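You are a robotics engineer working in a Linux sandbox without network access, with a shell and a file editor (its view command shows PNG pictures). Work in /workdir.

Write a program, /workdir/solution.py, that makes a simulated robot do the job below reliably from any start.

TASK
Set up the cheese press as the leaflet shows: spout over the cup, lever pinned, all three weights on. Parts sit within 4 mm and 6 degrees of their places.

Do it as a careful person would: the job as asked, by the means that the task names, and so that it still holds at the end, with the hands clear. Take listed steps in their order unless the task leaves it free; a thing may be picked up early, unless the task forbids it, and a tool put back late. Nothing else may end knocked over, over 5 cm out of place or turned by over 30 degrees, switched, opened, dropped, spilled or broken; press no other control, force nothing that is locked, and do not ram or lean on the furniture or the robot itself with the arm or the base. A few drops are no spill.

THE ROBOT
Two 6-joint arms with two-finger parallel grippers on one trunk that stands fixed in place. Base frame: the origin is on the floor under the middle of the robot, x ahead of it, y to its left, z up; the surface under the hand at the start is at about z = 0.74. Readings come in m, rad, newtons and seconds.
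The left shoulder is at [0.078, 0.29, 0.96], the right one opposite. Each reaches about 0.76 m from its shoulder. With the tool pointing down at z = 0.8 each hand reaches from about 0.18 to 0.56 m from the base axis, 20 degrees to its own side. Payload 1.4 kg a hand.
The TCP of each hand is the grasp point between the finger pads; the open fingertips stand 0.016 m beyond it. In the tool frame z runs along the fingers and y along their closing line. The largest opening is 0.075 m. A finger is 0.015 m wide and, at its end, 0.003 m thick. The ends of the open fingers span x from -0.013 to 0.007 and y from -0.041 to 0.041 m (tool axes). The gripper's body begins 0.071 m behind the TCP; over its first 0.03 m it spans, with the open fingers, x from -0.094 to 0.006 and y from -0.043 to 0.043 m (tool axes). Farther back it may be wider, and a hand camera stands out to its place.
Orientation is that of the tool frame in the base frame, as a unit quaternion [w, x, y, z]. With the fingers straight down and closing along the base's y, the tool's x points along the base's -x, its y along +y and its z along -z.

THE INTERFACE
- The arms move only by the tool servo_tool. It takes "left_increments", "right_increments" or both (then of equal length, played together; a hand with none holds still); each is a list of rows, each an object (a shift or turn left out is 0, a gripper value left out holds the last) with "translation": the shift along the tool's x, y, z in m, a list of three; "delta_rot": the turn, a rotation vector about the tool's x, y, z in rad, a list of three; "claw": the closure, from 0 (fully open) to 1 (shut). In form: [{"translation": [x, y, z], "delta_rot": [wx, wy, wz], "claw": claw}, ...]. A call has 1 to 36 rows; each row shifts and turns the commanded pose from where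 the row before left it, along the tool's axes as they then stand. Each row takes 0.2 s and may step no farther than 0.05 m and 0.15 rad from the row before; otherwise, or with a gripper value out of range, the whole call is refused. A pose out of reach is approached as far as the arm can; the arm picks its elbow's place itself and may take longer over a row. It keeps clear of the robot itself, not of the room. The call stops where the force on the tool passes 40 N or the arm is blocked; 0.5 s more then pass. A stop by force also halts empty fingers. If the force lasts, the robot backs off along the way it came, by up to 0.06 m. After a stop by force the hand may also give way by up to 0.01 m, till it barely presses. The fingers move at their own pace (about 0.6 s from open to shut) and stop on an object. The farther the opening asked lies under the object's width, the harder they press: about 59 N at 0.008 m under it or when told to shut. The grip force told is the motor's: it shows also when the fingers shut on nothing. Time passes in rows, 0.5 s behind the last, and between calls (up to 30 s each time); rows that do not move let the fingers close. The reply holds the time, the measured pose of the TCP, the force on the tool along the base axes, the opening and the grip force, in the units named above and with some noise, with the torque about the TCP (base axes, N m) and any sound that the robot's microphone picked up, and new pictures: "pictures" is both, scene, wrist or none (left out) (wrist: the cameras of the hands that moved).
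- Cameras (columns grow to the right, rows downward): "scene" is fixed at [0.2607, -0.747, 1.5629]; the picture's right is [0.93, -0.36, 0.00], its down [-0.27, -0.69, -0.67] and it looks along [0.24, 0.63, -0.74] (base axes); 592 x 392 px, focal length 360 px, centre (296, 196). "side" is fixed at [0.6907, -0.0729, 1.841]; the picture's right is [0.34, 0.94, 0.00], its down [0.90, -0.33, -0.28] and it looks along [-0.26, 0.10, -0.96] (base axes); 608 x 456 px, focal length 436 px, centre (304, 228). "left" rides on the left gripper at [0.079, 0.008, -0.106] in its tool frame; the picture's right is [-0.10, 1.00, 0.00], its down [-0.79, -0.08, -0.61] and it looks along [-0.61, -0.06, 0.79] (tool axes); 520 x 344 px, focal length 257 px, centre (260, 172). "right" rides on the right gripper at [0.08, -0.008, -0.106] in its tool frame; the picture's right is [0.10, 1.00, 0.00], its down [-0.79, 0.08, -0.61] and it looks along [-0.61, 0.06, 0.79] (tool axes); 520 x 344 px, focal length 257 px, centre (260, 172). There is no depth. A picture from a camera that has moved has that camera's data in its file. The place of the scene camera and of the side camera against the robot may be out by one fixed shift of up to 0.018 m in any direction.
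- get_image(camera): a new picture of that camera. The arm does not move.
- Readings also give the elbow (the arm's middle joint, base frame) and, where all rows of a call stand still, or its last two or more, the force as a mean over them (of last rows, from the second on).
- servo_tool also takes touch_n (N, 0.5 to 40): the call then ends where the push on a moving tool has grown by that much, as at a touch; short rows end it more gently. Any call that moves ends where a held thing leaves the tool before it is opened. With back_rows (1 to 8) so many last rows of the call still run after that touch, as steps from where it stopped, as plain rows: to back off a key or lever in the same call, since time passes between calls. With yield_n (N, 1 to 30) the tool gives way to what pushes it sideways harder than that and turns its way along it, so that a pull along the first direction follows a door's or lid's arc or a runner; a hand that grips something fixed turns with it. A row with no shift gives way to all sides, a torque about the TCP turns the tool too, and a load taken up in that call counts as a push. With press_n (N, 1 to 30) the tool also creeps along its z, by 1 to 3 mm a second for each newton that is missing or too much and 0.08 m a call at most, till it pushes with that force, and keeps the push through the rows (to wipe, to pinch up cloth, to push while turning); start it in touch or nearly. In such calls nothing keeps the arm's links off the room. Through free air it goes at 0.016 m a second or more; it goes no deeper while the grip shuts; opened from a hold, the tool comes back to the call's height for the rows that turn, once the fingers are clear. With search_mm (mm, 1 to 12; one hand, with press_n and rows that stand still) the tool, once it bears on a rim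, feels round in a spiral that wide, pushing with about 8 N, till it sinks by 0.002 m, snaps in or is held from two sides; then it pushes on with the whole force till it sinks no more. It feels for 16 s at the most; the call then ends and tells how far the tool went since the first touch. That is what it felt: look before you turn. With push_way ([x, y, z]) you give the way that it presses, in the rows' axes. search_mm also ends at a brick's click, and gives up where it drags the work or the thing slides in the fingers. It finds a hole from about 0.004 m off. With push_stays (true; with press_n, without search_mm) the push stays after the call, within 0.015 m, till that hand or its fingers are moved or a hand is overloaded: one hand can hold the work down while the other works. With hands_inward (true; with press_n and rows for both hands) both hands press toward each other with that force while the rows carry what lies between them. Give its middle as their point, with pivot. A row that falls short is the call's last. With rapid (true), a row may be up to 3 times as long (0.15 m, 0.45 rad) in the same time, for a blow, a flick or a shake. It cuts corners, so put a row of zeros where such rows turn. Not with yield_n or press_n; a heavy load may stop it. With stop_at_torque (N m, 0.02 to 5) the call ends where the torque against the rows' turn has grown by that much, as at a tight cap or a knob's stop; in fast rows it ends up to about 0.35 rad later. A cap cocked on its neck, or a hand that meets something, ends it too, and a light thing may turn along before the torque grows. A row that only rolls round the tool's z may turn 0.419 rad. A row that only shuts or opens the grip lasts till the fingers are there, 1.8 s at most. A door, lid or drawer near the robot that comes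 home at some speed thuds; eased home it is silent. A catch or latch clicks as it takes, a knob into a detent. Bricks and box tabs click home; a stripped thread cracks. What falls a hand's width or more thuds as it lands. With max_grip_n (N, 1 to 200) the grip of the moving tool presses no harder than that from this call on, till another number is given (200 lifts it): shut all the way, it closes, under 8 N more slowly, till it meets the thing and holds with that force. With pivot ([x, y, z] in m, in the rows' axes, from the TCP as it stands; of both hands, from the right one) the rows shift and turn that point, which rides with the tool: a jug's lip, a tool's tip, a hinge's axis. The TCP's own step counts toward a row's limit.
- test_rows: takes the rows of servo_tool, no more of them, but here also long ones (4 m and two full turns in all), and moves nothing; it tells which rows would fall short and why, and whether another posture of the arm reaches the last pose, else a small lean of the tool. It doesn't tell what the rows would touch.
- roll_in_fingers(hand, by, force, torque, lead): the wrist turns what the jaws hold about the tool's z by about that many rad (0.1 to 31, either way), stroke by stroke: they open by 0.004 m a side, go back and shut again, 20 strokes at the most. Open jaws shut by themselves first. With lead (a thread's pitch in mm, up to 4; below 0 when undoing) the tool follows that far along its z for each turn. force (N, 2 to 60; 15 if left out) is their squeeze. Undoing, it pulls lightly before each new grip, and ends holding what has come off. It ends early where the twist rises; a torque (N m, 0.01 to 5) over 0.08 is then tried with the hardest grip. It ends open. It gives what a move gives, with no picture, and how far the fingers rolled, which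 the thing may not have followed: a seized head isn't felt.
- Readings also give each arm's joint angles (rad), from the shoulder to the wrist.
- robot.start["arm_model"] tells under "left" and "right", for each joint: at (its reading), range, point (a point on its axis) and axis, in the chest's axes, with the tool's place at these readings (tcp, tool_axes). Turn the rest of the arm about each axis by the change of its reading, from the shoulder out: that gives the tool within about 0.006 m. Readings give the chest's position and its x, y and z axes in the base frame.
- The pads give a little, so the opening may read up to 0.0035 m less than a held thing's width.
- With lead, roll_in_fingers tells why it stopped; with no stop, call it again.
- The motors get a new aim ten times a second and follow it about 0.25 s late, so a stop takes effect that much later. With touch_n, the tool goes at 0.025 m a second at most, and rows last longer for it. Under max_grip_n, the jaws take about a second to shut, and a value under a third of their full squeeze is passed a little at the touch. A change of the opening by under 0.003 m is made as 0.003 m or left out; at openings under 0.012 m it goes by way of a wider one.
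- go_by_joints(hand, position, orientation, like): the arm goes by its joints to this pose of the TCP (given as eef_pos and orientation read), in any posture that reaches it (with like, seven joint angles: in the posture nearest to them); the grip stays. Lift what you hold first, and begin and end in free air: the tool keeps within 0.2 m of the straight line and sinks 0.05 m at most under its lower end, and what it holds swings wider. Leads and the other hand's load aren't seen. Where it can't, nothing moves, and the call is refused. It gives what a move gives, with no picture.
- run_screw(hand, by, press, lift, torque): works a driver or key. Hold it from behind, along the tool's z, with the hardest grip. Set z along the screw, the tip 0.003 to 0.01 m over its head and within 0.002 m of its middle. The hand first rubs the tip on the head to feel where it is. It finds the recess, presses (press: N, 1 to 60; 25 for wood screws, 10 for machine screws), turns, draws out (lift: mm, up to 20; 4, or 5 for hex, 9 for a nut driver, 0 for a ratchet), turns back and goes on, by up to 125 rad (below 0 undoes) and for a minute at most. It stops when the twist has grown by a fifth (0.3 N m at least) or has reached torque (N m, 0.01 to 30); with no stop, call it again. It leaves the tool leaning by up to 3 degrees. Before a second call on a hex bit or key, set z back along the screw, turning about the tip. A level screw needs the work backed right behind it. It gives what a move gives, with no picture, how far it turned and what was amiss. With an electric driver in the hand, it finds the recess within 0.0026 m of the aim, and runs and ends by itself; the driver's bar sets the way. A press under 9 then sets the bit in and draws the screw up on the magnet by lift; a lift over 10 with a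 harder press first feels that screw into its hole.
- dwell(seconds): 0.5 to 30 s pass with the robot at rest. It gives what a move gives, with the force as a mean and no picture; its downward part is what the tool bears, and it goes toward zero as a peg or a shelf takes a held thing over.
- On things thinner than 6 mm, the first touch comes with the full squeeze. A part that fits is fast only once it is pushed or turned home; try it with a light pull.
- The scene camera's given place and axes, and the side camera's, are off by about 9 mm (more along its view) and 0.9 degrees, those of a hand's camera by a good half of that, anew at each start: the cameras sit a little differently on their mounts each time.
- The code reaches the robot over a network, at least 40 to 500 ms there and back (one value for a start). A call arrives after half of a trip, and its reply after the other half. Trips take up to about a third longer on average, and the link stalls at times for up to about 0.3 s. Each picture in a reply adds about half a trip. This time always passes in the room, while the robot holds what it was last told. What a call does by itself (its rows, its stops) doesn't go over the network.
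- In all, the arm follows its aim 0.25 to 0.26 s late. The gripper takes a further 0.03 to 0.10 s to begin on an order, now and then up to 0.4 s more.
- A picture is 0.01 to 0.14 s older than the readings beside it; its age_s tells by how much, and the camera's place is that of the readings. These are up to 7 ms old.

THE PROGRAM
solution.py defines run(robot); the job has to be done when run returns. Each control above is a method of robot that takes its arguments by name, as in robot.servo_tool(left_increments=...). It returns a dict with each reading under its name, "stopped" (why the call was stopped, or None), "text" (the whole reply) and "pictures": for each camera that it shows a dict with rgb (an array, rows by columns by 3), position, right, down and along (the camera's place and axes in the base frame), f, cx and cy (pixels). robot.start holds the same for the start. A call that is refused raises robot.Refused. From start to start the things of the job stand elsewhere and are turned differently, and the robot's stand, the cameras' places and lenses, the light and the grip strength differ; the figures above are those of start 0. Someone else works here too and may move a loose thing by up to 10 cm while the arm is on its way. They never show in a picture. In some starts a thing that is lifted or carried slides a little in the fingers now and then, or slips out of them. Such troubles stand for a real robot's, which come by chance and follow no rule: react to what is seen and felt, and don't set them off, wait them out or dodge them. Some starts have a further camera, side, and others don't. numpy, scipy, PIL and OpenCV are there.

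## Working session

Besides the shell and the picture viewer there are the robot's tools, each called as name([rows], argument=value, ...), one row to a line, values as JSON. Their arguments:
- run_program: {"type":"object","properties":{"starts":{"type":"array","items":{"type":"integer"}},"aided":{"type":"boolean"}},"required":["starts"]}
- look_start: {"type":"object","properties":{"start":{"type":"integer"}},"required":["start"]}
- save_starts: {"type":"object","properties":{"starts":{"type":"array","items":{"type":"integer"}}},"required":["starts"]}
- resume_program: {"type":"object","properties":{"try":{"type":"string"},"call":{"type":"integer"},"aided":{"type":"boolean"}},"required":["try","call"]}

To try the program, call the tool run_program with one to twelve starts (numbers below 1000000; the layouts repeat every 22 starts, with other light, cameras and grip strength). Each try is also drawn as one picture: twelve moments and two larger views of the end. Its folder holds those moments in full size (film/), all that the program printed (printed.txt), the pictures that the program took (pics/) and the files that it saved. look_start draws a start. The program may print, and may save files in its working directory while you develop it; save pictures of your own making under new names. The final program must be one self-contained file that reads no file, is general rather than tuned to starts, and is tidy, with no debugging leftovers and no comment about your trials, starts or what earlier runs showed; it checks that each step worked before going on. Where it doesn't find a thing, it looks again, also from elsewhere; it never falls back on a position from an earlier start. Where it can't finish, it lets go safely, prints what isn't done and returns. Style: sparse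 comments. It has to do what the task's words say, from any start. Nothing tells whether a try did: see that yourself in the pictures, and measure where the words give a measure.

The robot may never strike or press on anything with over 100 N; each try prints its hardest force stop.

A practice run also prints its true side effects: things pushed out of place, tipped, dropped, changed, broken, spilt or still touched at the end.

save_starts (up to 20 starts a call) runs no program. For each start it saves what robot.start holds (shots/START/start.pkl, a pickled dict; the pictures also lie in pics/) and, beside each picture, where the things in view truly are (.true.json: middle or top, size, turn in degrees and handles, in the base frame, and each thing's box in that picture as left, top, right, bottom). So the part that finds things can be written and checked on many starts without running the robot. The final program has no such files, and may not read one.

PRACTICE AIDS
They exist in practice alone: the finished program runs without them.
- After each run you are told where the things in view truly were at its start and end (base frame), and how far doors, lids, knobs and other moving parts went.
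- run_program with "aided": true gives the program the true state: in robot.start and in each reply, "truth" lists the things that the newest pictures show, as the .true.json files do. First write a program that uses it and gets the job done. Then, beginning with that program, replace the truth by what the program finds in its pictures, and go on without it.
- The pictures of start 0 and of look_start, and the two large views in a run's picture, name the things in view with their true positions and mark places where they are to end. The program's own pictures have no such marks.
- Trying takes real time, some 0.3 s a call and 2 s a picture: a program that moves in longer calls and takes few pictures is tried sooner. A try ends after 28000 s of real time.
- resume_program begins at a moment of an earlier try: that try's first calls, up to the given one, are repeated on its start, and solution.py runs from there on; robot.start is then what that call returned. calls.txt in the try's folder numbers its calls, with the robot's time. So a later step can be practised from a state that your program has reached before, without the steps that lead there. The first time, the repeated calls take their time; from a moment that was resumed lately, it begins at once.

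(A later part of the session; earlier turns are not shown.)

```bash
cd /workdir; cat lg.sh; for s in 113 115 117 120 121 122 124 127 129 131; do echo "== $s"; grep -E "TROUBLE|!!|WITHDRAW|SEEK|MISLAID|REGAIN|LOOK_OVER|END|aside|PUT_DOWN|HAND_OVER" runs/017_start$s/log.txt | cut -c1-170 | head -30; done
```

```text
#!/bin/bash
# lg.sh RUN [starts]: short story of a dev run
for d in /workdir/runs/$1_start${2:-*}; do echo "== $(basename $d)"; grep -E 'STEP|TROUBLE|FAILED|END|MISLAID|SEEK|!!|Error|REGAIN|WITHDRAW|PUT_DOWN|HAND_OVER' $d/log.txt | awk '{if($3=="STEP"){printf "\n%s@%s/%d ",$4,$1,$2}else{n=$1;$1="";$2="";gsub(/ +/," ");printf "|%s%s", n, substr($0,1,70)}}' | cut -c1-${W:-420}; echo; done
== 113
  63  150.2   WITHDRAW cup gap 3.6
  90  189.5   MISLAID pan
  91  191.6   TROUBLE pan: it has moved
  91  191.6   SEEK pan
 273  481.2   HAND_OVER lever right
 477  788.0   LOOK_OVER cup
 481  803.9 END cpu 86 mem 300
== 115
 285  496.3    !! servo_tool {'left hand out of reach, approached as far as the arm can': "row 13 (row 13: the arm would meet the robot's body; short by 0.004 m and 0.017
 285  496.3   TROUBLE pin: out of reach
 294  505.4   PUT_DOWN pin left
 489  801.4   LOOK_OVER cup
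 496  825.8 END cpu 78 mem 305
== 117
  43   99.3   SEEK spindle
  49  146.3   MISLAID spindle
 157  296.6   MISLAID pin
 199  363.1   HAND_OVER bar left
 271  489.0   PUT_DOWN lever right
 287  512.7   HAND_OVER lever right
 323  575.2   SEEK pin
 329  611.7   TROUBLE pin: it is not to be seen
 329  611.7   SEEK pin
 335  630.1   TROUBLE pin: it is not to be seen
 335  630.1   SEEK pin
 339  639.2   TROUBLE pin: no way to grip it
 339  639.2   SEEK pin
 350  673.3   TROUBLE pin: it has moved
 358  683.4   PUT_DOWN pin left
 434  784.3   TROUBLE spindle: no way to grip it
 434  784.3   SEEK spindle
 437  794.5   TROUBLE spindle: no way to grip it
 437  794.5   SEEK spindle
 439  801.1   TROUBLE spindle: no way to grip it
 439  801.1   SEEK spindle
 441  807.1   TROUBLE spindle: no way to grip it
 441  807.1   SEEK spindle
 445  816.2   MISLAID spindle
 445  816.2   TROUBLE spindle: it has moved
 445  816.2   SEEK spindle
 447  822.0   TROUBLE spindle: no way to grip it
 447  822.0   SEEK spindle
 449  825.9   TROUBLE spindle: no way to grip it
 449  825.9   SEEK spindle
== 120
 198  343.8   HAND_OVER bar left
 249  430.2   PUT_DOWN plunger right
 296  512.7   HAND_OVER lever right
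 343  604.0   PUT_DOWN pin right
 532  890.7   LOOK_OVER cup
 539  918.5 END cpu 86 mem 296
== 121
 178  324.2    !! servo_tool {'left hand out of reach, approached as far as the arm can': 'row 4 (row 4: the arm would meet the other arm; short by 0.008 m and 0.0 rad)'}
 178  324.2   TROUBLE bar: out of reach
 179  326.0    !! servo_tool {'left hand out of reach, approached as far as the arm can': 'row 1 (row 1: the arm would meet the other arm; short by 0.021 m and 0.0 rad)'}
 179  326.0   TROUBLE bar: out of reach
 180  327.8    !! servo_tool {'left hand out of reach, approached as far as the arm can': 'row 1 (row 1: the arm would meet the other arm; short by 0.021 m and 0.0 rad)'}
 180  327.8   TROUBLE bar: out of reach
 181  329.6    !! servo_tool {'left hand out of reach, approached as far as the arm can': 'row 1 (row 1: the arm would meet the other arm; short by 0.021 m and 0.0 rad)'}
 181  329.6   TROUBLE bar: out of reach
 182  331.4    !! servo_tool {'left hand out of reach, approached as far as the arm can': 'row 1 (row 1: the arm would meet the other arm; short by 0.021 m and 0.0 rad)'}
 182  331.4   TROUBLE bar: out of reach
 183  333.2    !! servo_tool {'left hand out of reach, approached as far as the arm can': 'row 1 (row 1: the arm would meet the other arm; short by 0.021 m and 0.0 rad)'}
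 183  333.2   TROUBLE bar: out of reach
 184  335.1    !! servo_tool {'left hand out of reach, approached as far as the arm can': 'row 1 (row 1: the arm would meet the other arm; short by 0.021 m and 0.0 rad)'}
 184  335.1   TROUBLE bar: out of reach
 185  337.0    !! servo_tool {'left hand out of reach, approached as far as the arm can': 'row 1 (row 1: the arm would meet the other arm; short by 0.02 m and 0.0 rad)'}
 185  337.0   TROUBLE bar: out of reach
 186  338.8    !! servo_tool {'left hand out of reach, approached as far as the arm can': 'row 1 (row 1: the arm would meet the other arm; short by 0.021 m and 0.0 rad)'}
 186  338.8   TROUBLE bar: out of reach
 187  340.6    !! servo_tool {'left hand out of reach, approached as far as the arm can': 'row 1 (row 1: the arm would meet the other arm; short by 0.021 m and 0.0 rad)'}
 187  340.6   TROUBLE bar: out of reach
 188  341.4    !! servo_tool {'left hand out of reach, approached as far as the arm can': 'row 1 (row 1: the arm would meet the other arm; short by 0.02 m and 0.0 rad)'}
 190  352.6 END cpu 51 mem 284
== 122
 114  235.3    !! servo_tool {'stopped': 'stopped in row 10 (left hand): the held thing left the tool; the commanded pose is now the measured one', 'heard': 'thud'}
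 114  235.3   TROUBLE mold: stopped in row 10 (left hand): the held thing left the tool; the commanded pose is now the measured one
 114  235.3   SEEK mold
 115  238.1    !! servo_tool {'heard': 'thud'}
 123  258.6   TROUBLE mold: it is not to be found
 123  258.6   SEEK mold
 132  281.6   TROUBLE mold: it is not to be found
 132  281.6   SEEK mold
 139  297.7   TROUBLE mold: it is not to be found
 139  297.7   SEEK mold
 146  314.1   TROUBLE mold: it is not to be found
 146  314.1   SEEK mold
 153  330.6   TROUBLE mold: it is not to be found
 153  330.6   SEEK mold
 160  349.1   TROUBLE mold: it is not to be found
 160  349.1   SEEK mold
 169  371.2   TROUBLE mold: it is not to be found
 169  371.2   SEEK mold
 176  389.4   TROUBLE mold: it is not to be found
 176  389.4   SEEK mold
 183  408.2   TROUBLE mold: it is not to be found
 183  408.2 END cpu 84 mem 298
== 124
 199  354.7   HAND_OVER bar right
 246  434.3   PUT_DOWN plunger right
 297  536.3   WITHDRAW plunger gap 7.2
 332  591.6   HAND_OVER lever right
 379  689.4   PUT_DOWN pin right
 576  980.5   LOOK_OVER cup
 583 1004.6 END cpu 94 mem 297
== 127
 226  400.7   PUT_DOWN plunger right
 307  527.9   PUT_DOWN pin left
 504  815.5   LOOK_OVER cup
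 511  841.7 END cpu 76 mem 300
== 129
 283  487.5   PUT_DOWN pin left
 477  779.6   LOOK_OVER cup
 484  803.0 END cpu 82 mem 315
== 131
  43  116.7   SEEK leaflet
  45  145.9   SEEK pan
 196  444.4   HAND_OVER bar right
 271  606.9   HAND_OVER lever right
 485 1035.4   LOOK_OVER cup
 492 1065.7 END cpu 88 mem 312
```

```bash
cd /workdir && awk '$1>=100 && $1<=118' runs/017_start122/log.txt | cut -c1-220; sed -n '108,118p' runs/017_start122/calls.txt | cut -c1-200; ls runs/017_start122/film
```

```text
 100  214.2       glide l off [ 0.2  0.7  0.6  0.7  0.5 -4. ] lead [2.9 1.4 2.6] F [ 0.7  0.4 -2. ] 
 101  215.6     grip left 35.2 -> 35.2 mm 0 N 
 102  217.3       glide l off [ 1.4 -0.   0.8 -1.5 -8.9 -0.2] lead [2.  1.4 1.9] F [ 0.8 -0.2 -0.9] 
 103  217.3     look l bas:86(-8.3 -5.0 0.0) lea:86 pan:72(-8.1 -5.4 0.4) mol:80(-7.6 -4.4 -0.0) 
 103  217.3   misfit pan 1.1 mm 0.2 0.5 deg 
 103  217.3   misfit pan 1.1 mm 0.2 0.5 deg 
 103  217.3   misfit pan 1.1 mm 0.2 0.5 deg 
 103  217.3 DONE pan
 103  217.3 STEP mold
 103  217.3   plan mold: fit cost 1.0 left (0.497 0.351 0.800) pitch 30 
 103  217.3   TAKE mold left
 104  223.2     travel left (0.498 0.350 0.856) pitch 30 
 105  223.2     look l bas:75(-8.3 -4.8 -0.0) pan:83(-8.1 -5.3 0.2) mol:89(-7.7 -4.4 0.0) 
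 106  224.9       glide l off [-0.6 -0.6  0.  -1.6  5.2 -0. ] lead [-0.8  1.  -0.4] F [-0.2  0.   0.2] 
 107  224.9     look l bas:76(-8.3 -4.8 -0.0) pan:81(-8.2 -5.3 0.2) mol:90(-7.7 -4.4 0.0) 
 108  226.4       glide l off [-2.3  0.2 -1.7  1.4 -0.7  2.9] lead [0.8 1.1 0.8] F [0.5 0.5 0.3] 
 109  227.4       glide l off [-1.7 -0.5 -0.  -2.1  4.1 -1.6] lead [1.9 2.1 0.8] F [-2.7 -1.2 -0.6] 
 110  228.4       glide l off [ 0.7 -0.   0.3 -0.5 -4.8 -1.9] lead [1.  1.7 0.4] F [-1.7 -0.5 -0.1] 
 111  229.8     grip left 0.0 -> 3.9 mm 55 N 
 112  231.9       glide l off [-2.9 -0.6 -5.  -4.4 27.8  1.5] lead [2.3 1.6 3. ] F [ 1.1 -0.1 -3.2] 
 113  231.9     look l bas:76(-8.3 -4.8 -0.0) lea:91 pan:80(-8.2 -5.3 0.3) mol:90(-8.9 -4.7 0.4) 
 113  231.9   plan mold: fit cost 0.4 left (0.494 0.350 0.839) pitch 29 
 113  231.9   FIT mold left
 114  235.3    !! servo_tool {'stopped': 'stopped in row 10 (left hand): the held thing left the tool; the commanded pose is now the measured one', 'heard': 'thud'}
 114  235.3   TROUBLE mold: stopped in row 10 (left hand): the held thing left the tool; the commanded pose is now the measured one
 114  235.3   SEEK mold
 115  238.1    !! servo_tool {'heard': 'thud'}
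 115  238.1     travel left (0.422 0.372 0.980) pitch 15 
 116  238.1     look l bas:83(-9.2 -3.8 -0.0) cup:61(-9.1 -4.4 -0.1) pan:70(-8.2 -4.2 0.2) 
 116  238.1   find mold False [ 502.   394.7 1005.1] tilt 1  0.06/0.15 0.02/0.15 -0.01/0.16 [2.5s]
 117  244.2     travel left (0.370 0.458 0.987) pitch 12 
 118  244.2     look l bas:81(-9.2 -3.8 -0.0) pin:81(-9.9 -5.0 -0.1) 
 118  244.2   find mold False [ 502.1  394.7 1005. ] tilt 1  0.00/0.00 0.00/0.00 0.00/0.00 
108 226.4 s servo_tool
109 227.4 s servo_tool
110 228.4 s servo_tool
111 229.8 s servo_tool
112 231.9 s servo_tool
113 232.2 s get_image
114 235.3 s servo_tool
115 238.1 s servo_tool
116 238.2 s get_image
117 244.2 s servo_tool
118 244.3 s get_image
00_0s.png
01_20s.png
02_42s.png
03_73s.png
04_101s.png
05_142s.png
06_167s.png
07_204s.png
08_244s.png
09_306s.png
10_365s.png
11_408s.png
```

View /workdir/runs/017_start122/film.png

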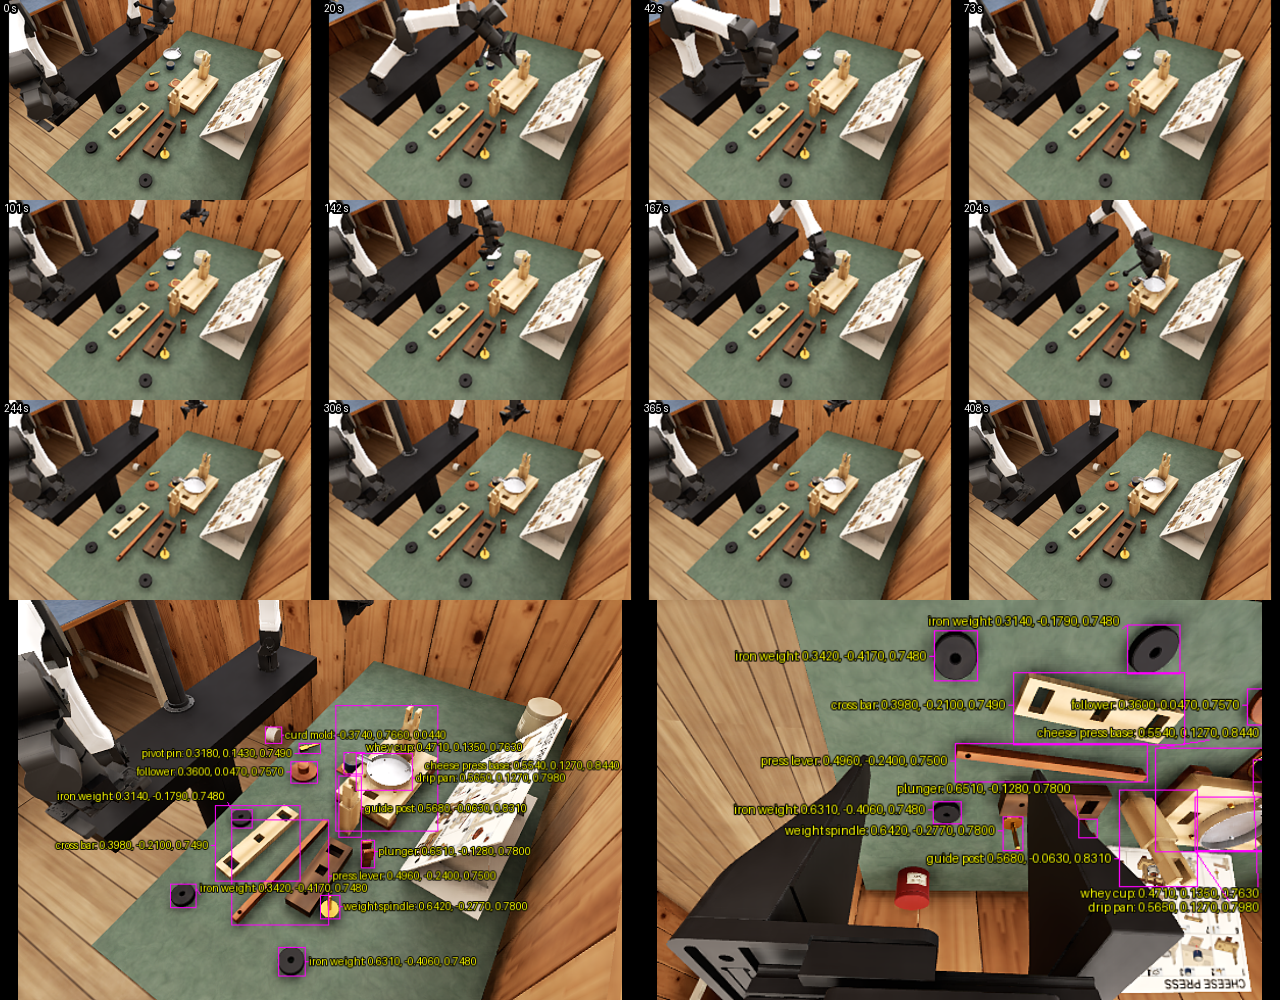

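```bash
cd /workdir && awk '$1>=172 && $1<=180' runs/017_start121/log.txt | cut -c1-220; tail -5 runs/017_start121/log.txt | cut -c1-200; echo; awk '$1>=40 && $1<=56 || $1>=153 && $1<=159 || $1>=322 && $1<=360' runs/017_start117/log.txt | grep -v glide | cut -c1-200
```

```text
 172  316.4     look l bas:74(-0.2 5.7 -0.2) rac:63 cup:72(-0.7 6.7 -0.1) pan:67(-0.1 5.6 -0.3) pos:68(-1.5 4.4 -0.5) lev:72(-5.4 5.5 0.1) 
 172  316.4     enter True gap -0.6 off [ 0.6  0.1  0.   0.8  1.2 -6.8] F [ 1.7 -0.3 -2.1] 
 173  318.0       glide r off [-0.5  0.   0.3  3.   0.1 -4.7] lead [0.9 0.4 4. ] F [ 2.9 -0.3 -1.1] 
 174  319.2     grip right 75.0 -> 74.5 mm 0 N 
 175  320.9       glide r off [ 0.1  0.9  3.   3.6 -4.   0.9] lead [ 0.7 -0.1  2. ] F [-0.7  0.6 -1.3] 
 176  320.9     look r bas:83(-0.2 5.7 -0.2) lea:72 cup:63(-0.7 6.7 -0.1) pan:75(-0.1 5.6 -0.3) mol:68(0.4 5.2 0.0) pos:83(-1.8 5.7 0.3) 
 177  320.9     look l bas:73(-0.1 5.7 -0.2) lea:93 cup:67(-0.7 6.6 -0.1) pan:65(-0.1 5.6 -0.4) pos:69(-2.0 5.2 -0.1) lev:71(-5.4 5.5 0.1) 
 177  320.9   misfit post 0.2 mm 0.5 0.7 deg 
 177  320.9   misfit post 0.2 mm 0.5 0.7 deg 
 177  320.9   misfit post 0.2 mm 0.5 0.7 deg 
 177  320.9 DONE post
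 177  320.9 STEP bar
 177  320.9   plan bar: handover cost 4.9 right (0.409 -0.392 0.760) pitch 30 
 178  324.2    !! servo_tool {'left hand out of reach, approached as far as the arm can': 'row 4 (row 4: the arm would meet the other arm; short by 0.008 m and 0.0 rad)'}
 178  324.2   TROUBLE bar: out of reach
 178  324.2   plan bar: handover cost 4.8 right (0.409 -0.392 0.760) pitch 30 
 179  326.0    !! servo_tool {'left hand out of reach, approached as far as the arm can': 'row 1 (row 1: the arm would meet the other arm; short by 0.021 m and 0.0 rad)'}
 179  326.0   TROUBLE bar: out of reach
 179  326.0   plan bar: handover cost 4.9 right (0.409 -0.392 0.760) pitch 30 
 180  327.8    !! servo_tool {'left hand out of reach, approached as far as the arm can': 'row 1 (row 1: the arm would meet the other arm; short by 0.021 m and 0.0 rad)'}
 180  327.8   TROUBLE bar: out of reach
 180  327.8   plan bar: handover cost 4.8 right (0.409 -0.392 0.760) pitch 30 
 187  340.6 FAILED bar
 188  341.4    !! servo_tool {'left hand out of reach, approached as far as the arm can': 'row 1 (row 1: the arm would meet the other arm; short by 0.02 m and 0.0 rad)'}
 189  346.8     travel right (0.278 -0.421 1.029) pitch 6 
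 190  352.6     travel left (0.299 0.444 1.032) pitch 13 
 190  352.6 END cpu 51 mem 284

  40   91.6     look l bas:86(0.8 -2.2 -0.0) 
  41   94.3     travel left (0.449 0.007 0.991) pitch 15 
  42   94.3     look l bas:87(0.9 -2.2 -0.0) 
  43   99.3     travel left (0.289 0.436 1.031) pitch 10 
  43   99.3   find leaflet True [800.5 115.3 874.1] tilt 0  1.56/0.93 
  43   99.3   find bar True [ 417.8 -236.2  749. ] tilt 0 (2.8 -6.2 0.0) 1.44/0.87 
  43   99.3   find mold True [619.6 421.7 769.4] tilt 0 (1.6 -1.3 -0.6) 1.32/0.84 
  43   99.3   find pan True [404.  425.6 749.6] tilt 0 (1.0 -2.4 -0.4) 1.28/0.65 
  43   99.3   find follower True [341.6   5.6 756.6] tilt 0 (4.6 -4.4 -0.4) 1.38/0.79 
  43   99.3   find lever True [ 520.8 -309.2  750. ] tilt 0 (2.8 -7.2 0.0) 1.41/0.97 
  43   99.3   find rack True [ 584.  -221.7  752.5] tilt 0  1.32/0.84 [1.6s]
  43   99.3   find post True [ 683.6 -358.7  831. ] tilt 0 (2.6 -8.7 0.0) 1.27/0.78 
  43   99.3   find cup True [350.2 230.2 756.9] tilt 0 (0.2 -2.8 -0.1) 1.21/0.61 
  43   99.3   find weight 1 True [ 317.4 -305.2  747.5] tilt 0 (2.4 -6.2 -0.5) 1.43/0.92 
  43   99.3   find weight 2 True [ 343.7 -117.2  747.5] tilt 0 (3.7 -5.2 -0.5) 1.44/0.93 
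  43   99.3   find weight 3 True [ 346.2 -450.6  747.5] tilt 0 (0.2 -6.6 -0.5) 1.42/0.93 
  43   99.3   find plunger True [514.8 -76.6 780. ] tilt 0 (3.8 -6.6 0.0) 1.24/0.69 
  43   99.3   find pin True [ 688.5 -284.5  749. ] tilt 0 (354.5 -405.5 -0.0) 1.10/0.44 
  43   99.3   find spindle False [ 0.  0. 40.] tilt 0  0.65/0.35 0.43/0.21 0.40/0.14 [5.7s]
  43   99.3   find spindle False [ 0.  0. 40.] tilt 0  0.51/0.28 0.50/0.17 0.28/0.11 [5.1s]
  43   99.3   SEEK spindle
  44  128.8     travel left (0.258 0.172 0.986) pitch 16 
  45  128.8     look l bas:81(2.8 -3.4 0.0) cup:64(1.8 -4.2 -0.1) pan:67(1.8 -3.2 -0.4) fol:77(2.1 -4.4 -0.4) plu:82(3.7 -4.4 -0.0) wei:95(3.2 -5.0 -0.5) 
  45  128.8   find spindle False [ 0.  0. 40.] tilt 0  0.77/0.34 0.53/0.25 0.31/0.15 [3.6s]
  46  135.4     travel left (0.251 0.027 0.991) pitch 12 
  47  135.4     look l bas:85(2.7 -3.8 0.0) cup:64(1.9 -4.4 -0.2) fol:81(1.9 -4.6 -0.4) bar:85(3.2 -5.2 0.0) plu:81(3.3 -4.5 -0.0) wei:95(3.1 -5.2 -0.5) 
  47  135.4   find spindle True [328.1 116.7 754.4] tilt 106 (-351.9 391.7 0.4) 0.89/0.42 0.54/0.24 0.41/0.14 [3.5s]
  47  135.4 STEP cup
  47  135.4   plan cup: fit cost 0.9 left (0.350 0.229 0.769) pitch 15 
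  47  135.4   TAKE cup left
  48  146.3     travel left (0.336 0.233 0.822) pitch 15 
  49  146.3   MISLAID spindle
  49  146.3     look l bas:78(2.3 -3.3 -0.2) cup:70(1.2 -4.4 -0.2) pan:68(1.1 -3.4 -0.4) mol:90(3.6 -2.1 -0.5) fol:79(1.7 -4.4 -0.3) wei:93(3.0 -5.0 -0.5) 
  51  148.2     look l bas:77(2.4 -3.4 -0.2) cup:71(1.0 -4.5 -0.1) pan:76(1.2 -3.4 -0.4) mol:88(3.6 -2.0 -0.5) fol:76(1.7 -4.4 -0.3) bar:82(3.5 -5.0 -0.1) 
  55  154.1     grip left 0.0 -> 53.0 mm 10 N 
 154  287.3     look l bas:84(2.3 -2.4 -0.2) lea:82 pan:94(3.4 -2.9 -0.3) mol:93(2.1 -3.3 0.1) fol:82(1.2 -2.3 0.6) lev:94(3.0 -5.3 -0.1) 
 154  287.3   misfit follower 1.4 mm 0.9 0.0 deg 
 154  287.3   misfit follower 1.4 mm 0.9 0.0 deg 
 154  287.3   misfit follower 1.4 mm 0.9 0.0 deg 
 154  287.3 DONE follower
 154  287.3 STEP post
 154  287.3   plan post: fit cost 0.2 right (0.683 -0.359 0.838) pitch 60 
 155  292.6     travel left (0.289 0.437 1.030) pitch 10 
 155  292.6   TAKE post right
 156  296.6     travel right (0.650 -0.397 0.863) pitch 60 
 157  296.6   MISLAID pin
 157  296.6     look r rac:83 pos:84(2.4 -7.4 0.0) plu:84(2.8 -4.3 -0.5) 
 159  298.5     look r rac:88 pos:81(2.5 -7.7 0.0) 
 322  575.2     look l bas:99(2.3 -3.7 -0.4) lea:95 pan:56(3.1 -4.0 -0.5) pos:79(3.0 -3.9 -0.7) bar:80(2.3 -4.2 -0.3) lev:93(3.1 -3.5 -0.8) 
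 323  575.2     look r bas:82(2.3 -3.8 -0.4) lea:99 pan:64(3.1 -4.0 -0.5) pos:66(3.0 -4.0 -0.7) bar:66(2.4 -4.2 -0.4) lev:88(2.6 -3.7 -0.8) 
 323  575.2   misfit lever 2.5 mm 3.8 3.8 deg 
 323  575.2   misfit lever 2.5 mm 3.8 3.8 deg 
 323  575.2   misfit lever 2.5 mm 3.8 3.8 deg 
 323  575.2 DONE lever
 323  575.2 STEP pin
 323  575.2   SEEK pin
 324  592.9     travel right (0.291 -0.438 1.029) pitch 7 
 325  599.9     travel left (0.289 0.437 1.031) pitch 10 [10.4s]
 326  604.2     travel right (0.529 -0.359 0.992) pitch 20 
 327  604.2     look r rac:82 pos:95(2.9 -4.1 -0.8) wei:91(2.3 -6.2 -0.2) wei:96(2.4 -5.0 -0.5) 
 327  604.2   find pin True [ 687.  -275.6  749. ] tilt 0 (353.0 -396.6 0.0) 1.13/0.59 
 327  604.2   plan pin: relay cost 4.9 right (0.661 -0.269 0.759) pitch 30 
 327  604.2   TAKE pin right
 328  611.7     travel right (0.634 -0.261 0.806) pitch 30 
 329  611.7     look r lea:92 rac:79 pin?21(353.0 -396.6 0.0) 
 329  611.7   TROUBLE pin: it is not to be seen
 329  611.7   SEEK pin
 330  618.0     travel right (0.603 -0.380 0.996) pitch 29 
 331  618.0     look r rac:71 
 331  618.0   find pin False [ 687.  -275.6  749. ] tilt 0  1.05/0.35 
 332  620.7     travel right (0.558 -0.326 0.998) pitch 15 
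 333  620.7     look r rac:82 pos:76(2.9 -4.1 -0.7) wei:98(2.4 -5.0 -0.5) 
 333  620.7   find pin True [ 686.8 -276.   749. ] tilt 0 (352.8 -397.0 -0.0) 1.14/0.52 
 333  620.7   find spindle False [328.1 116.7 754.4] tilt 106  0.67/0.48 0.59/0.47 0.58/0.46 [2.3s]
 333  620.7   plan pin: relay cost 6.4 right (0.662 -0.268 0.759) pitch 30 
 333  620.7   TAKE pin right
 334  630.1     travel right (0.634 -0.257 0.807) pitch 30 
 335  630.1     look r lea:93 rac:82 pin?22(352.8 -397.0 -0.0) 
 335  630.1   TROUBLE pin: it is not to be seen
 335  630.1   SEEK pin
 336  634.8     travel right (0.555 -0.232 0.997) pitch 21 
 337  634.8     look r lea:93 rac:85 
 337  634.8   find pin False [ 686.8 -276.   749. ] tilt 0  1.00/0.36 1.00/0.34 
 338  639.2     travel right (0.552 -0.311 0.986) pitch 21 
 339  639.2     look r rac:75 
 339  639.2   find pin True [ 690.2 -286.1  749. ] tilt 0 (356.2 -407.1 -0.0) 1.13/0.46 
 339  639.2   find spindle True [ 681.6 -281.7  754.4] tilt 106 (1.6 -6.7 0.4) 0.95/0.77 0.91/0.78 0.73/0.53 [2.2s]
 339  639.2   plan None 
 339  639.2   TROUBLE pin: no way to grip it
 339  639.2   SEEK pin
 340  647.1     travel right (0.591 -0.273 0.997) pitch 28 
 341  647.1     look r bas:96(2.4 -4.0 -0.4) rac:83 pos:93(3.0 -4.2 -0.8) spi:75(1.4 -5.6 0.4) wei:97(2.3 -5.1 -0.5) 
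 341  647.1   find pin False [ 690.2 -286.1  749. ] tilt 0  0.47/0.33 0.41/0.36 0.40/0.26 [1.8s]
 342  651.6     travel right (0.563 -0.398 0.995) pitch 19 
 343  651.6     look r rac:80 spi:81(1.5 -5.6 0.4) wei:97(2.3 -6.2 -0.2) wei:97(2.3 -5.1 -0.5) 
 343  651.6   find pin False [ 690.2 -286.1  749. ] tilt 0  0.56/0.46 0.47/0.39 0.36/0.31 [2.1s]
 344  656.2     travel right (0.602 -0.315 1.022) pitch 34 
 345  656.2     look r rac:71 spi:81(1.6 -5.7 0.4) wei:97(2.3 -5.1 -0.5) 
 345  656.2   find pin False [ 690.2 -286.1  749. ] tilt 0  0.44/0.38 0.41/0.33 0.39/0.33 [2.2s]
 346  661.2     travel right (0.546 -0.263 1.000) pitch 23 
 347  661.2     look r bas:82(2.4 -4.0 -0.4) rac:83 pan:67(3.2 -4.3 -0.6) spi:78(1.6 -5.6 0.4) 
 347  661.2   find pin True [336.3 111.9 749. ] tilt 0 (2.3 -9.1 -0.0) 1.00/0.86 0.97/0.91 0.96/0.87 [2.5s]
 347  661.2   plan pin: relay cost 4.6 left (0.315 0.111 0.760) pitch 0 
 348  668.7     travel right (0.291 -0.439 1.031) pitch 7 
 348  668.7   TAKE pin left
 349  673.3     travel left (0.313 0.112 0.816) pitch 0 
 350  673.3     look l bas:78(2.3 -4.3 -0.4) rac:74 cup:67(2.4 -5.1 -0.5) pan:46(3.1 -4.6 -0.6) pin:81(1.7 -5.3 -0.0) wei:98(2.3 -5.5 -0.5) 
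 350  673.3   TROUBLE pin: it has moved
 350  673.3   plan pin: relay cost 5.2 left (0.314 0.118 0.760) pitch 0 
 350  673.3   TAKE pin left
 351  676.5     travel left (0.314 0.118 0.815) pitch 0 
 352  676.5     look l bas:79(2.3 -4.3 -0.4) rac:73 cup:62(2.4 -5.1 -0.5) pan:46(3.1 -4.6 -0.6) pin:84(1.6 -5.2 -0.0) wei:98(2.4 -5.5 -0.5) 
 354  678.1     look l bas:70(2.4 -4.3 -0.4) rac:98 cup:69(2.4 -5.1 -0.5) pin:77(1.6 -5.2 -0.0) wei:99(2.4 -5.5 -0.5) 
 356  681.4     grip left 0.0 -> 19.8 mm 52 N 
 358  683.4     look l bas:74(2.3 -4.3 -0.4) rac:68 cup:55(2.4 -5.1 -0.5) pin:87(1.9 -5.4 0.1) wei:99(2.3 -5.5 -0.5) 
 358  683.4   plan pin: relay cost 4.7 left (0.314 0.116 0.806) pitch 0 
 358  683.4   PUT_DOWN pin left
 359  690.2     travel left (0.448 0.361 0.795) pitch 0 
 360  690.2     look l bas:80(2.4 -4.4 -0.4) pin:89(1.8 -5.0 -0.9) 
```

```bash
cd /workdir && cat src/f_search.py
```

```text
# ----------------------------------------------------------- finding things

LIKENESS = np.array([
    # green pale red brass black white blue dark hidden
    [1, 0, 0, 0, 0, 0, 0, 0, 0],
    [-2.5, 1, -0.1, 0.3, -0.4, 0.2, -0.4, 0.2, 0],
    [-2.5, 0.15, 1, 0, -0.3, -0.4, -0.4, 0.8, 0],
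    [-1.2, 0.1, 0, 1.3, -0.3, -0.2, -0.4, 0.2, 0],
    [-2.5, -0.3, -0.4, -0.4, 1, 0, 0, -0.1, 0],
    [-2.5, 0.5, -0.4, -0.2, 0.1, 1, -0.4, -0.2, 0],
    [-2.0, 0.6, -0.4, -0.4, 0.3, 0.7, 1.8, -0.1, 0],
    [-2.5, 0.2, 0.7, -0.1, 0.2, -0.4, -0.4, 1, 0],
    [1, 1, 1, 1, 1, 1, 1, 1, 0],
    [-0.8, 0.2, -0.4, -0.2, 0.5, 1.4, -0.4, -0.2, 0]], np.float32)
LOOKALIKES = {'lever': [shift(z=10) @ rot(2, a) @ rot(0, b) @ shift(z=-10) for a, b in grid((0, math.pi), (0, HALF))],
              'post': [shift(z=z) @ rot(0, a) @ rot(2, b) for z, a in ((0, 0), (182, math.pi)) for b in (0, HALF)],
              'plunger': [EYE, rot(2, HALF)], 'rack': [EYE, rot(2, math.pi)]}


class Top:
    """The outline of as much of the table as has been seen."""

    def __init__(self, views, earlier=None):
        P = [earlier.corners] if earlier else [[(0.35, 0), (0.4, 0), (0.35, 0.05)]]
        for view in views:
            ground = view.ground(4 * np.argwhere(view.green()[::4, ::4]))
            P.append(ground[norm(ground - view.pose[:2, 3], axis=1) < 0.9])
        P = np.concatenate(P)
        outline = cv2.convexHull(P[P[:, 0] > 0.12].astype(np.float32))
        hull = ConvexHull(cv2.approxPolyDP(outline, 0.003, True)[:, 0])
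        self.corners, self.sides = hull.points[hull.vertices], hull.equations

    def beyond(self, P):
        return (P[..., :2] @ self.sides[:, :2].T + self.sides[:, 2]).max(-1)


@functools.lru_cache(None)
def resting_poses(shape):
    """The ways in which a shape can lie on a flat top."""
    if shape is SHAPES['pin']:
        return shape.upright @ rot(1, np.arange(6) * 60 * DEG)
    points = shape.edges[:, 0]
    hull, poses = ConvexHull(points), []
    for corners, (*normal, offset) in zip(points[hull.simplices], hull.equations):
        shares = np.linalg.lstsq((corners - shape.centre).T, normal, rcond=None)[0]
        if shares.min() > -1e-6 and all(T[2, :3] @ normal > -0.99 for T in poses):
            poses.append(pose(-offset * UP, Rotation.align_vectors([-UP], [normal])[0].as_matrix()))
    return np.array(poses)


class Clues:
    """The colours in some pictures that neither the robot nor the known things account for."""

    def __init__(self, views, thing):
        self.views, self.thing, self.shape, self.random = views, thing, thing.shape, thing.world.random
        self.tints, self.rays, self.top = sorted(set(thing.shape.tints)), [], Top(views, thing.world.top)
        self.leaflet = thing.world.things['leaflet']
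        main = np.bincount(thing.shape.tints).argmax()
        self.maps = [self.paint(view, thing, main) for view in views]
        self.rays = np.concatenate(self.rays)

    def paint(self, view, thing, main):
        def cover(solid, T):
            C = apply(inv(view.pose) @ T, solid.rows[:, 0])
            uv, mask = view.pixels(C[C[:, 2] > 0.02]) / 2, np.zeros_like(labels)
            if len(uv) > 2:
                cv2.fillConvexPoly(mask, cv2.convexHull(uv.round().astype(np.int32)), 1)
            return cv2.dilate(mask, None) > 0

        plain, screens = view.labels()[::2, ::2], view.screens(thing)
        labels, pixels = plain.copy(), np.argwhere(np.isin(plain, (PALE, RED, DARK, BLACK)))
        labels[tuple(pixels[self.top.beyond(view.ground(2 * pixels)) > -0.004].T)] = HIDDEN
        if thing.kind == 'post' and self.leaflet.known:
            screens = [screen for screen in screens if screen[0] is not self.leaflet.shape]
            paper = cover(self.leaflet.shape.solids[0], self.leaflet.pose)
            labels[paper] = np.where(plain == WHITE, GREEN, plain)[paper]
        for shape, T, _ in screens:
            for solid in shape.solids:
                alike = (LIKENESS[solid.tint] > 0.1) | (shape in (FINGER, SHELF))
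                labels[cover(solid, T) & alike[labels]] = HIDDEN
        C = apply(inv(view.pose), view.beads)
        for (u, v), r in zip(view.pixels(C[C[:, 2] > 0.05]) / 2, (view.f * RADII / C[:, 2])[C[:, 2] > 0.05]):
            cv2.circle(labels, (int(u), int(v)), int(0.6 * r), HIDDEN, -1)
        D = view.rays(2 * np.argwhere(LIKENESS[main][labels] > 0.75))
        self.rays.append(np.stack(np.broadcast_arrays(view.pose[:3, 3], D), 1)[D[:, 2] < -0.1])
        maps = cv2.GaussianBlur(LIKENESS[[GREEN, HIDDEN] + self.tints].T[labels], (0, 0), 0.7)
        return np.pad(maps, ((1, 1), (1, 1), (0, 0)))

    def hints(self, cells):
        """How much of the thing's colour is seen at each place, from 0 to 1."""
        eye, D = np.moveaxis(self.rays[::1 + len(self.rays) // 3000], 1, 0)
        spots = eye + D * (TABLE + 0.015 - eye[:, 2:]) / D[:, 2:]
        counts = np.sqrt((cdist(cells, spots) < 0.03).sum(1))
        return counts / (counts.max() + 1)

    def merit(self, T, n=40, m=40, skin=None):
        """How well the colours fit each of the poses, at n points inside and m around."""
        P = apply(T, np.r_[self.shape.skin[:n] if skin is None else skin, self.shape.halo[:m]]).astype(np.float32)
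        layer = 2 + np.searchsorted(self.tints, self.shape.tints[:n])
        total, seen, free = 0, 1.0, P[:, n:, 2] < TABLE
        for view, maps in zip(self.views, self.maps):
            C = apply(inv(view.pose).astype(np.float32), P)
            u, v = np.moveaxis(np.clip(view.pixels(C) / 2 + 1.5, 0, view.size // 2 + 1).astype(int), -1, 0)
            total = total + maps[v[:, :n], u[:, :n], layer].mean(1)
            seen = seen + maps[v[:, :n], u[:, :n], 1].mean(1)
            free = np.maximum(free, maps[v[:, n:], u[:, n:], 0])
        sunk = (np.minimum(P[:, :n, 2] - TABLE, clearances(self.thing, P[:, :n, None], 0)) < -2 * MM).mean(1)
        sunk += 0.3 * (self.top.beyond(P[:, :8]) > 0.02).mean(1)
        return total / seen * (1 + 1 / len(self.views)) + 0.6 * free.mean(1) - 3 * sunk

    def varied(self, T, merit, toll):
        """Orders poses by merit, less a toll for each better one at the same place."""
        cell = np.round(apply(T, self.shape.middle[None])[:, 0, :2] / 0.05) @ [100, 1]
        order = np.lexsort((-merit, cell))
        rank = np.arange(len(T)) - np.searchsorted(cell[order], cell[order])
        return order[np.argsort(toll * rank - merit[order])]

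    def possible(self, T, near):
        middle = apply(T, self.shape.middle[None])[:, 0]
        possible = (self.top.beyond(middle) < 0) & (near is None or norm(middle - near, axis=1) < 0.25)
        if self.leaflet.known:
            x, y, _ = apply(inv(self.leaflet.pose), middle).T
            possible &= ((y < -0.01) | (np.abs(x) > 0.21)) & (middle[:, 0] < 0.8)
        return possible

    def guesses(self, attitudes, height, free, near):
        """Poses that fit the colours; free, from 0 to 1, is how far they may stray from the attitudes and the height."""
        n, random = 50000, self.random
        if not len(self.rays):
            return []
        T = rot(2, random.uniform(0, 2 * math.pi, n)) @ attitudes[random.integers(len(attitudes), size=n)]
        if free:
            T = nudge(np.c_[np.zeros((n, 3)), random.normal(0, 0.7 * free, (n, 3)) * random.random((n, 1)) ** 2]) @ T
            T[:, 2, 3] += height + 0.06 * free * random.random(n) ** 1.5 - apply(T, self.shape.skin[:20])[..., 2].min(1)
        T[:, 2, 3] += TABLE
        point = apply(T, self.shape.skin[random.integers(len(self.shape.skin), size=n), None])[:, 0]
        eye, D = np.moveaxis(self.rays[random.integers(len(self.rays), size=n)], 1, 0)
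        T[:, :3, 3] += eye + D * ((point[:, 2] - eye[:, 2]) / D[:, 2])[:, None] - point
        T = T[self.possible(T, near)]
        T = T[self.varied(T, random.random(len(T)), 0.005)[:16000 if self.shape.radius > 0.06 or free else 4000]]
        if not len(T):
            return []
        T = T[self.varied(T, self.merit(T, 7, 1), 0.01)[:1500]]
        merit = self.merit(T, 25, 15)
        axes = np.array([1, 1, free] + [1.2 / self.shape.radius * a for a in (free, free, 1)])
        wide = max(10, self.shape.radius / MM / 5)
        for size in np.geomspace(wide, 1.3, 11 if free else 7):
            keep = 60 if size > 9 else 30 if size > 4 else 12
            T = T[self.varied(T, merit, 0.06)[:keep]]
            twists = random.standard_normal((500 // keep, len(T), 6)) * axes * size * MM
            twists[0] = 0
            about = pose(apply(T, self.shape.middle[None])[:, 0])
            T = about @ nudge(twists.reshape(-1, 6)).reshape(-1, len(T), 4, 4) @ inv(about) @ T
            merit = (self.merit(T.reshape(-1, 4, 4)) + self.possible(T.reshape(-1, 4, 4), near) - 1).reshape(T.shape[:2])
            T, merit = T[merit.argmax(0), np.arange(T.shape[1])], merit.max(0)
        if self.shape is SHAPES['pan']:
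            turned = T[:, None] @ rot(2, np.arange(0, 360, 6) * DEG)
            spout = grid((-6, 0, 6), (-70, -80, -88, -96), (7,)) * MM
            T = turned[np.arange(len(T)), self.merit(turned.reshape(-1, 4, 4), 12, 1, spout).reshape(len(T), -1).argmax(1)]
            merit = self.merit(T)
        best = []
        for i in np.argsort(-merit):
            marks = apply(T[i], self.shape.skin[:30])
            if all(np.abs(self.shape.distance(apply(inv(B), marks))).max() > 6 * MM for B in best):
                best.append(T[i])
        return best[:3]


def fit(views, thing, T, cov, most=200):
    """Lays a thing's edges onto those in several pictures; gives the pose and the share of edges found."""
    for doubt in (cov, cov / 4):
        sights = [v.sight(thing.shape, T, v.screens(thing), most) for v in views]
        sights = [s for s in sorted(sights, key=lambda s: -s.weight.sum())[:4] if s.weight.sum() > 25]
        if not sights:
            return T, 0.0
        views, doubt = [s.eye for s in sights], about_middle(thing.shape, T, doubt)
        z = align(sights, doubt, anneal(sights, doubt, thing.world.random, 1500))[0]
        T = T @ nudge(z)
    slip = about_middle(thing.shape, T, spread(1.3, 0.4))
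    shares = [align([s], slip, z, z)[3] for s in sights]
    return T, np.average(shares, weights=[s.weight.sum() ** 0.5 for s in sights])


def fit_roughly(view, thing, T):
    """The same for each quarter turn, with a camera that may be askew by some degrees."""
    ray = np.r_[unit(apply(T, thing.shape.middle) - view.pose[:3, 3]), 0, 0, 0]
    cov = spread(12, 4) + np.outer(ray, ray) * 0.02 ** 2
    fits = [fit([view], thing, turned, cov) for turned in T @ rot(2, np.arange(4) * HALF)]
    fits.append(fit([view], thing, max(fits, key=lambda f: f[1])[0], cov))
    return max(fits, key=lambda f: f[1])


def clearances(thing, P, far=0.035):
    """The room between each row of points and the other known things."""
    gaps = [gaps_to(t.shape, t.pose, P, 0, far) for t in thing.world.known() if t is not thing]
    return np.minimum.reduce(gaps + [np.full(P.shape[:-2], far)])


def settled(shape, T):
    """The nearest pose in which a shape rests on the table, how far it sinks to get there and how far it tips."""
    rests = resting_poses(shape)
    rest, at = rests[np.argmax(rests[:, 2, :3] @ T[2, :3])], apply(T, shape.centre)
    sink, lean = at[2] - TABLE - apply(rest, shape.centre)[2], np.cross(T[:3, :3] @ rest[2, :3], UP)
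    return pose(at - sink * UP) @ nudge(np.r_[0, 0, 0, lean]) @ pose(-at) @ T, abs(sink), norm(lean)


Find = namedtuple('Find', 'merit share pose')


def find(views, thing, near=None, roughly=False):
    """Looks for a thing in pictures, anywhere on the table; tells whether it was found."""
    shape, clues, found = thing.shape, Clues(views, thing), []
    rests, turn = resting_poses(shape), min(10, 0.35 / shape.radius)

    def judge(T, cov, most=200):
        T, share = fit_roughly(views[0], thing, T) if roughly else fit(views, thing, T, cov, most)
        if free and clearances(thing, apply(T, shape.probes)) > 6 * MM:
            T, share = fit(views, thing, settled(shape, T)[0], spread((6, 6, 0.7), (0.3, 0.3, turn)), most)
        toppled = T[2, 2] < 0.5 and thing.kind in ('cup', 'pan', 'mold', 'follower')
        return Find(share + 0.5 * clues.merit(T[None], 150, 150)[0] - 0.04 * min(stage, 2) - 0.1 * toppled, share, T)

    def best(finds):
        return max(finds, key=lambda f: f.merit, default=Find(0, 0, EYE))

    fallen = [(rests, 0, 0), (rests, 0.017, 0.12), (rests, 0, 1), (rests, 0, 1)]
    for stage, (attitudes, height, free) in enumerate([(shape.upright[None], 0, 0)] + fallen * (thing.kind in MASS)):
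        cov = spread(4, turn) if free else spread((4, 4, 0.7), (0.3, 0.3, turn))
        found.append(best(judge(T, cov) for T in clues.guesses(attitudes, height, free, near)))
        if thing.kind in LOOKALIKES and found[-1].merit > 0.3:
            found[-1] = best(judge(found[-1].pose @ S, cov * (1.5 if free else 0.15), 700) for S in LOOKALIKES[thing.kind])
        if found[-1].merit > 1.0:
            break
    merit, share, T = best(found)
    thing.debug = [(round(float(f[0]), 2), round(float(f[1]), 2)) for f in found]
    if merit < 0.88 or share < (0.7 if roughly else 0.4):
        return False
    if thing.kind in ('bar', 'lever', 'weight') and T[2, 2] < -0.2:
        T = T @ pose(shape.middle) @ rot(0, math.pi) @ pose(-shape.middle)
    if roughly:
        camera = views[0].arm.camera
        thing.reset(inv(camera.pose) @ T, about_middle(shape, T, spread(3, 0.7)), camera)
        thing.attach(None)
    else:
        thing.reset(T, about_middle(shape, T, spread(2, min(3, 0.12 / shape.radius))))
    thing.known, thing.fitted, thing.share = True, False, share
    lay_down(thing, 12 if roughly else 1)
    return True


def lay_down(thing, leeway=1):
    """Takes in that a thing rests on the table, where it nearly seems to."""
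    T, sink, lean = settled(thing.shape, thing.pose)
    if sink < 3 * MM * leeway and lean < min(0.06, 3 * MM / thing.shape.radius) * leeway:
        A = adjoint(inv(thing.pose) @ pose(apply(thing.pose, thing.shape.centre)))
        thing.world.assume(thing, None, T, A @ spread((500, 500, 0.3), (0.1, 0.1, 90)) @ A.T)
```

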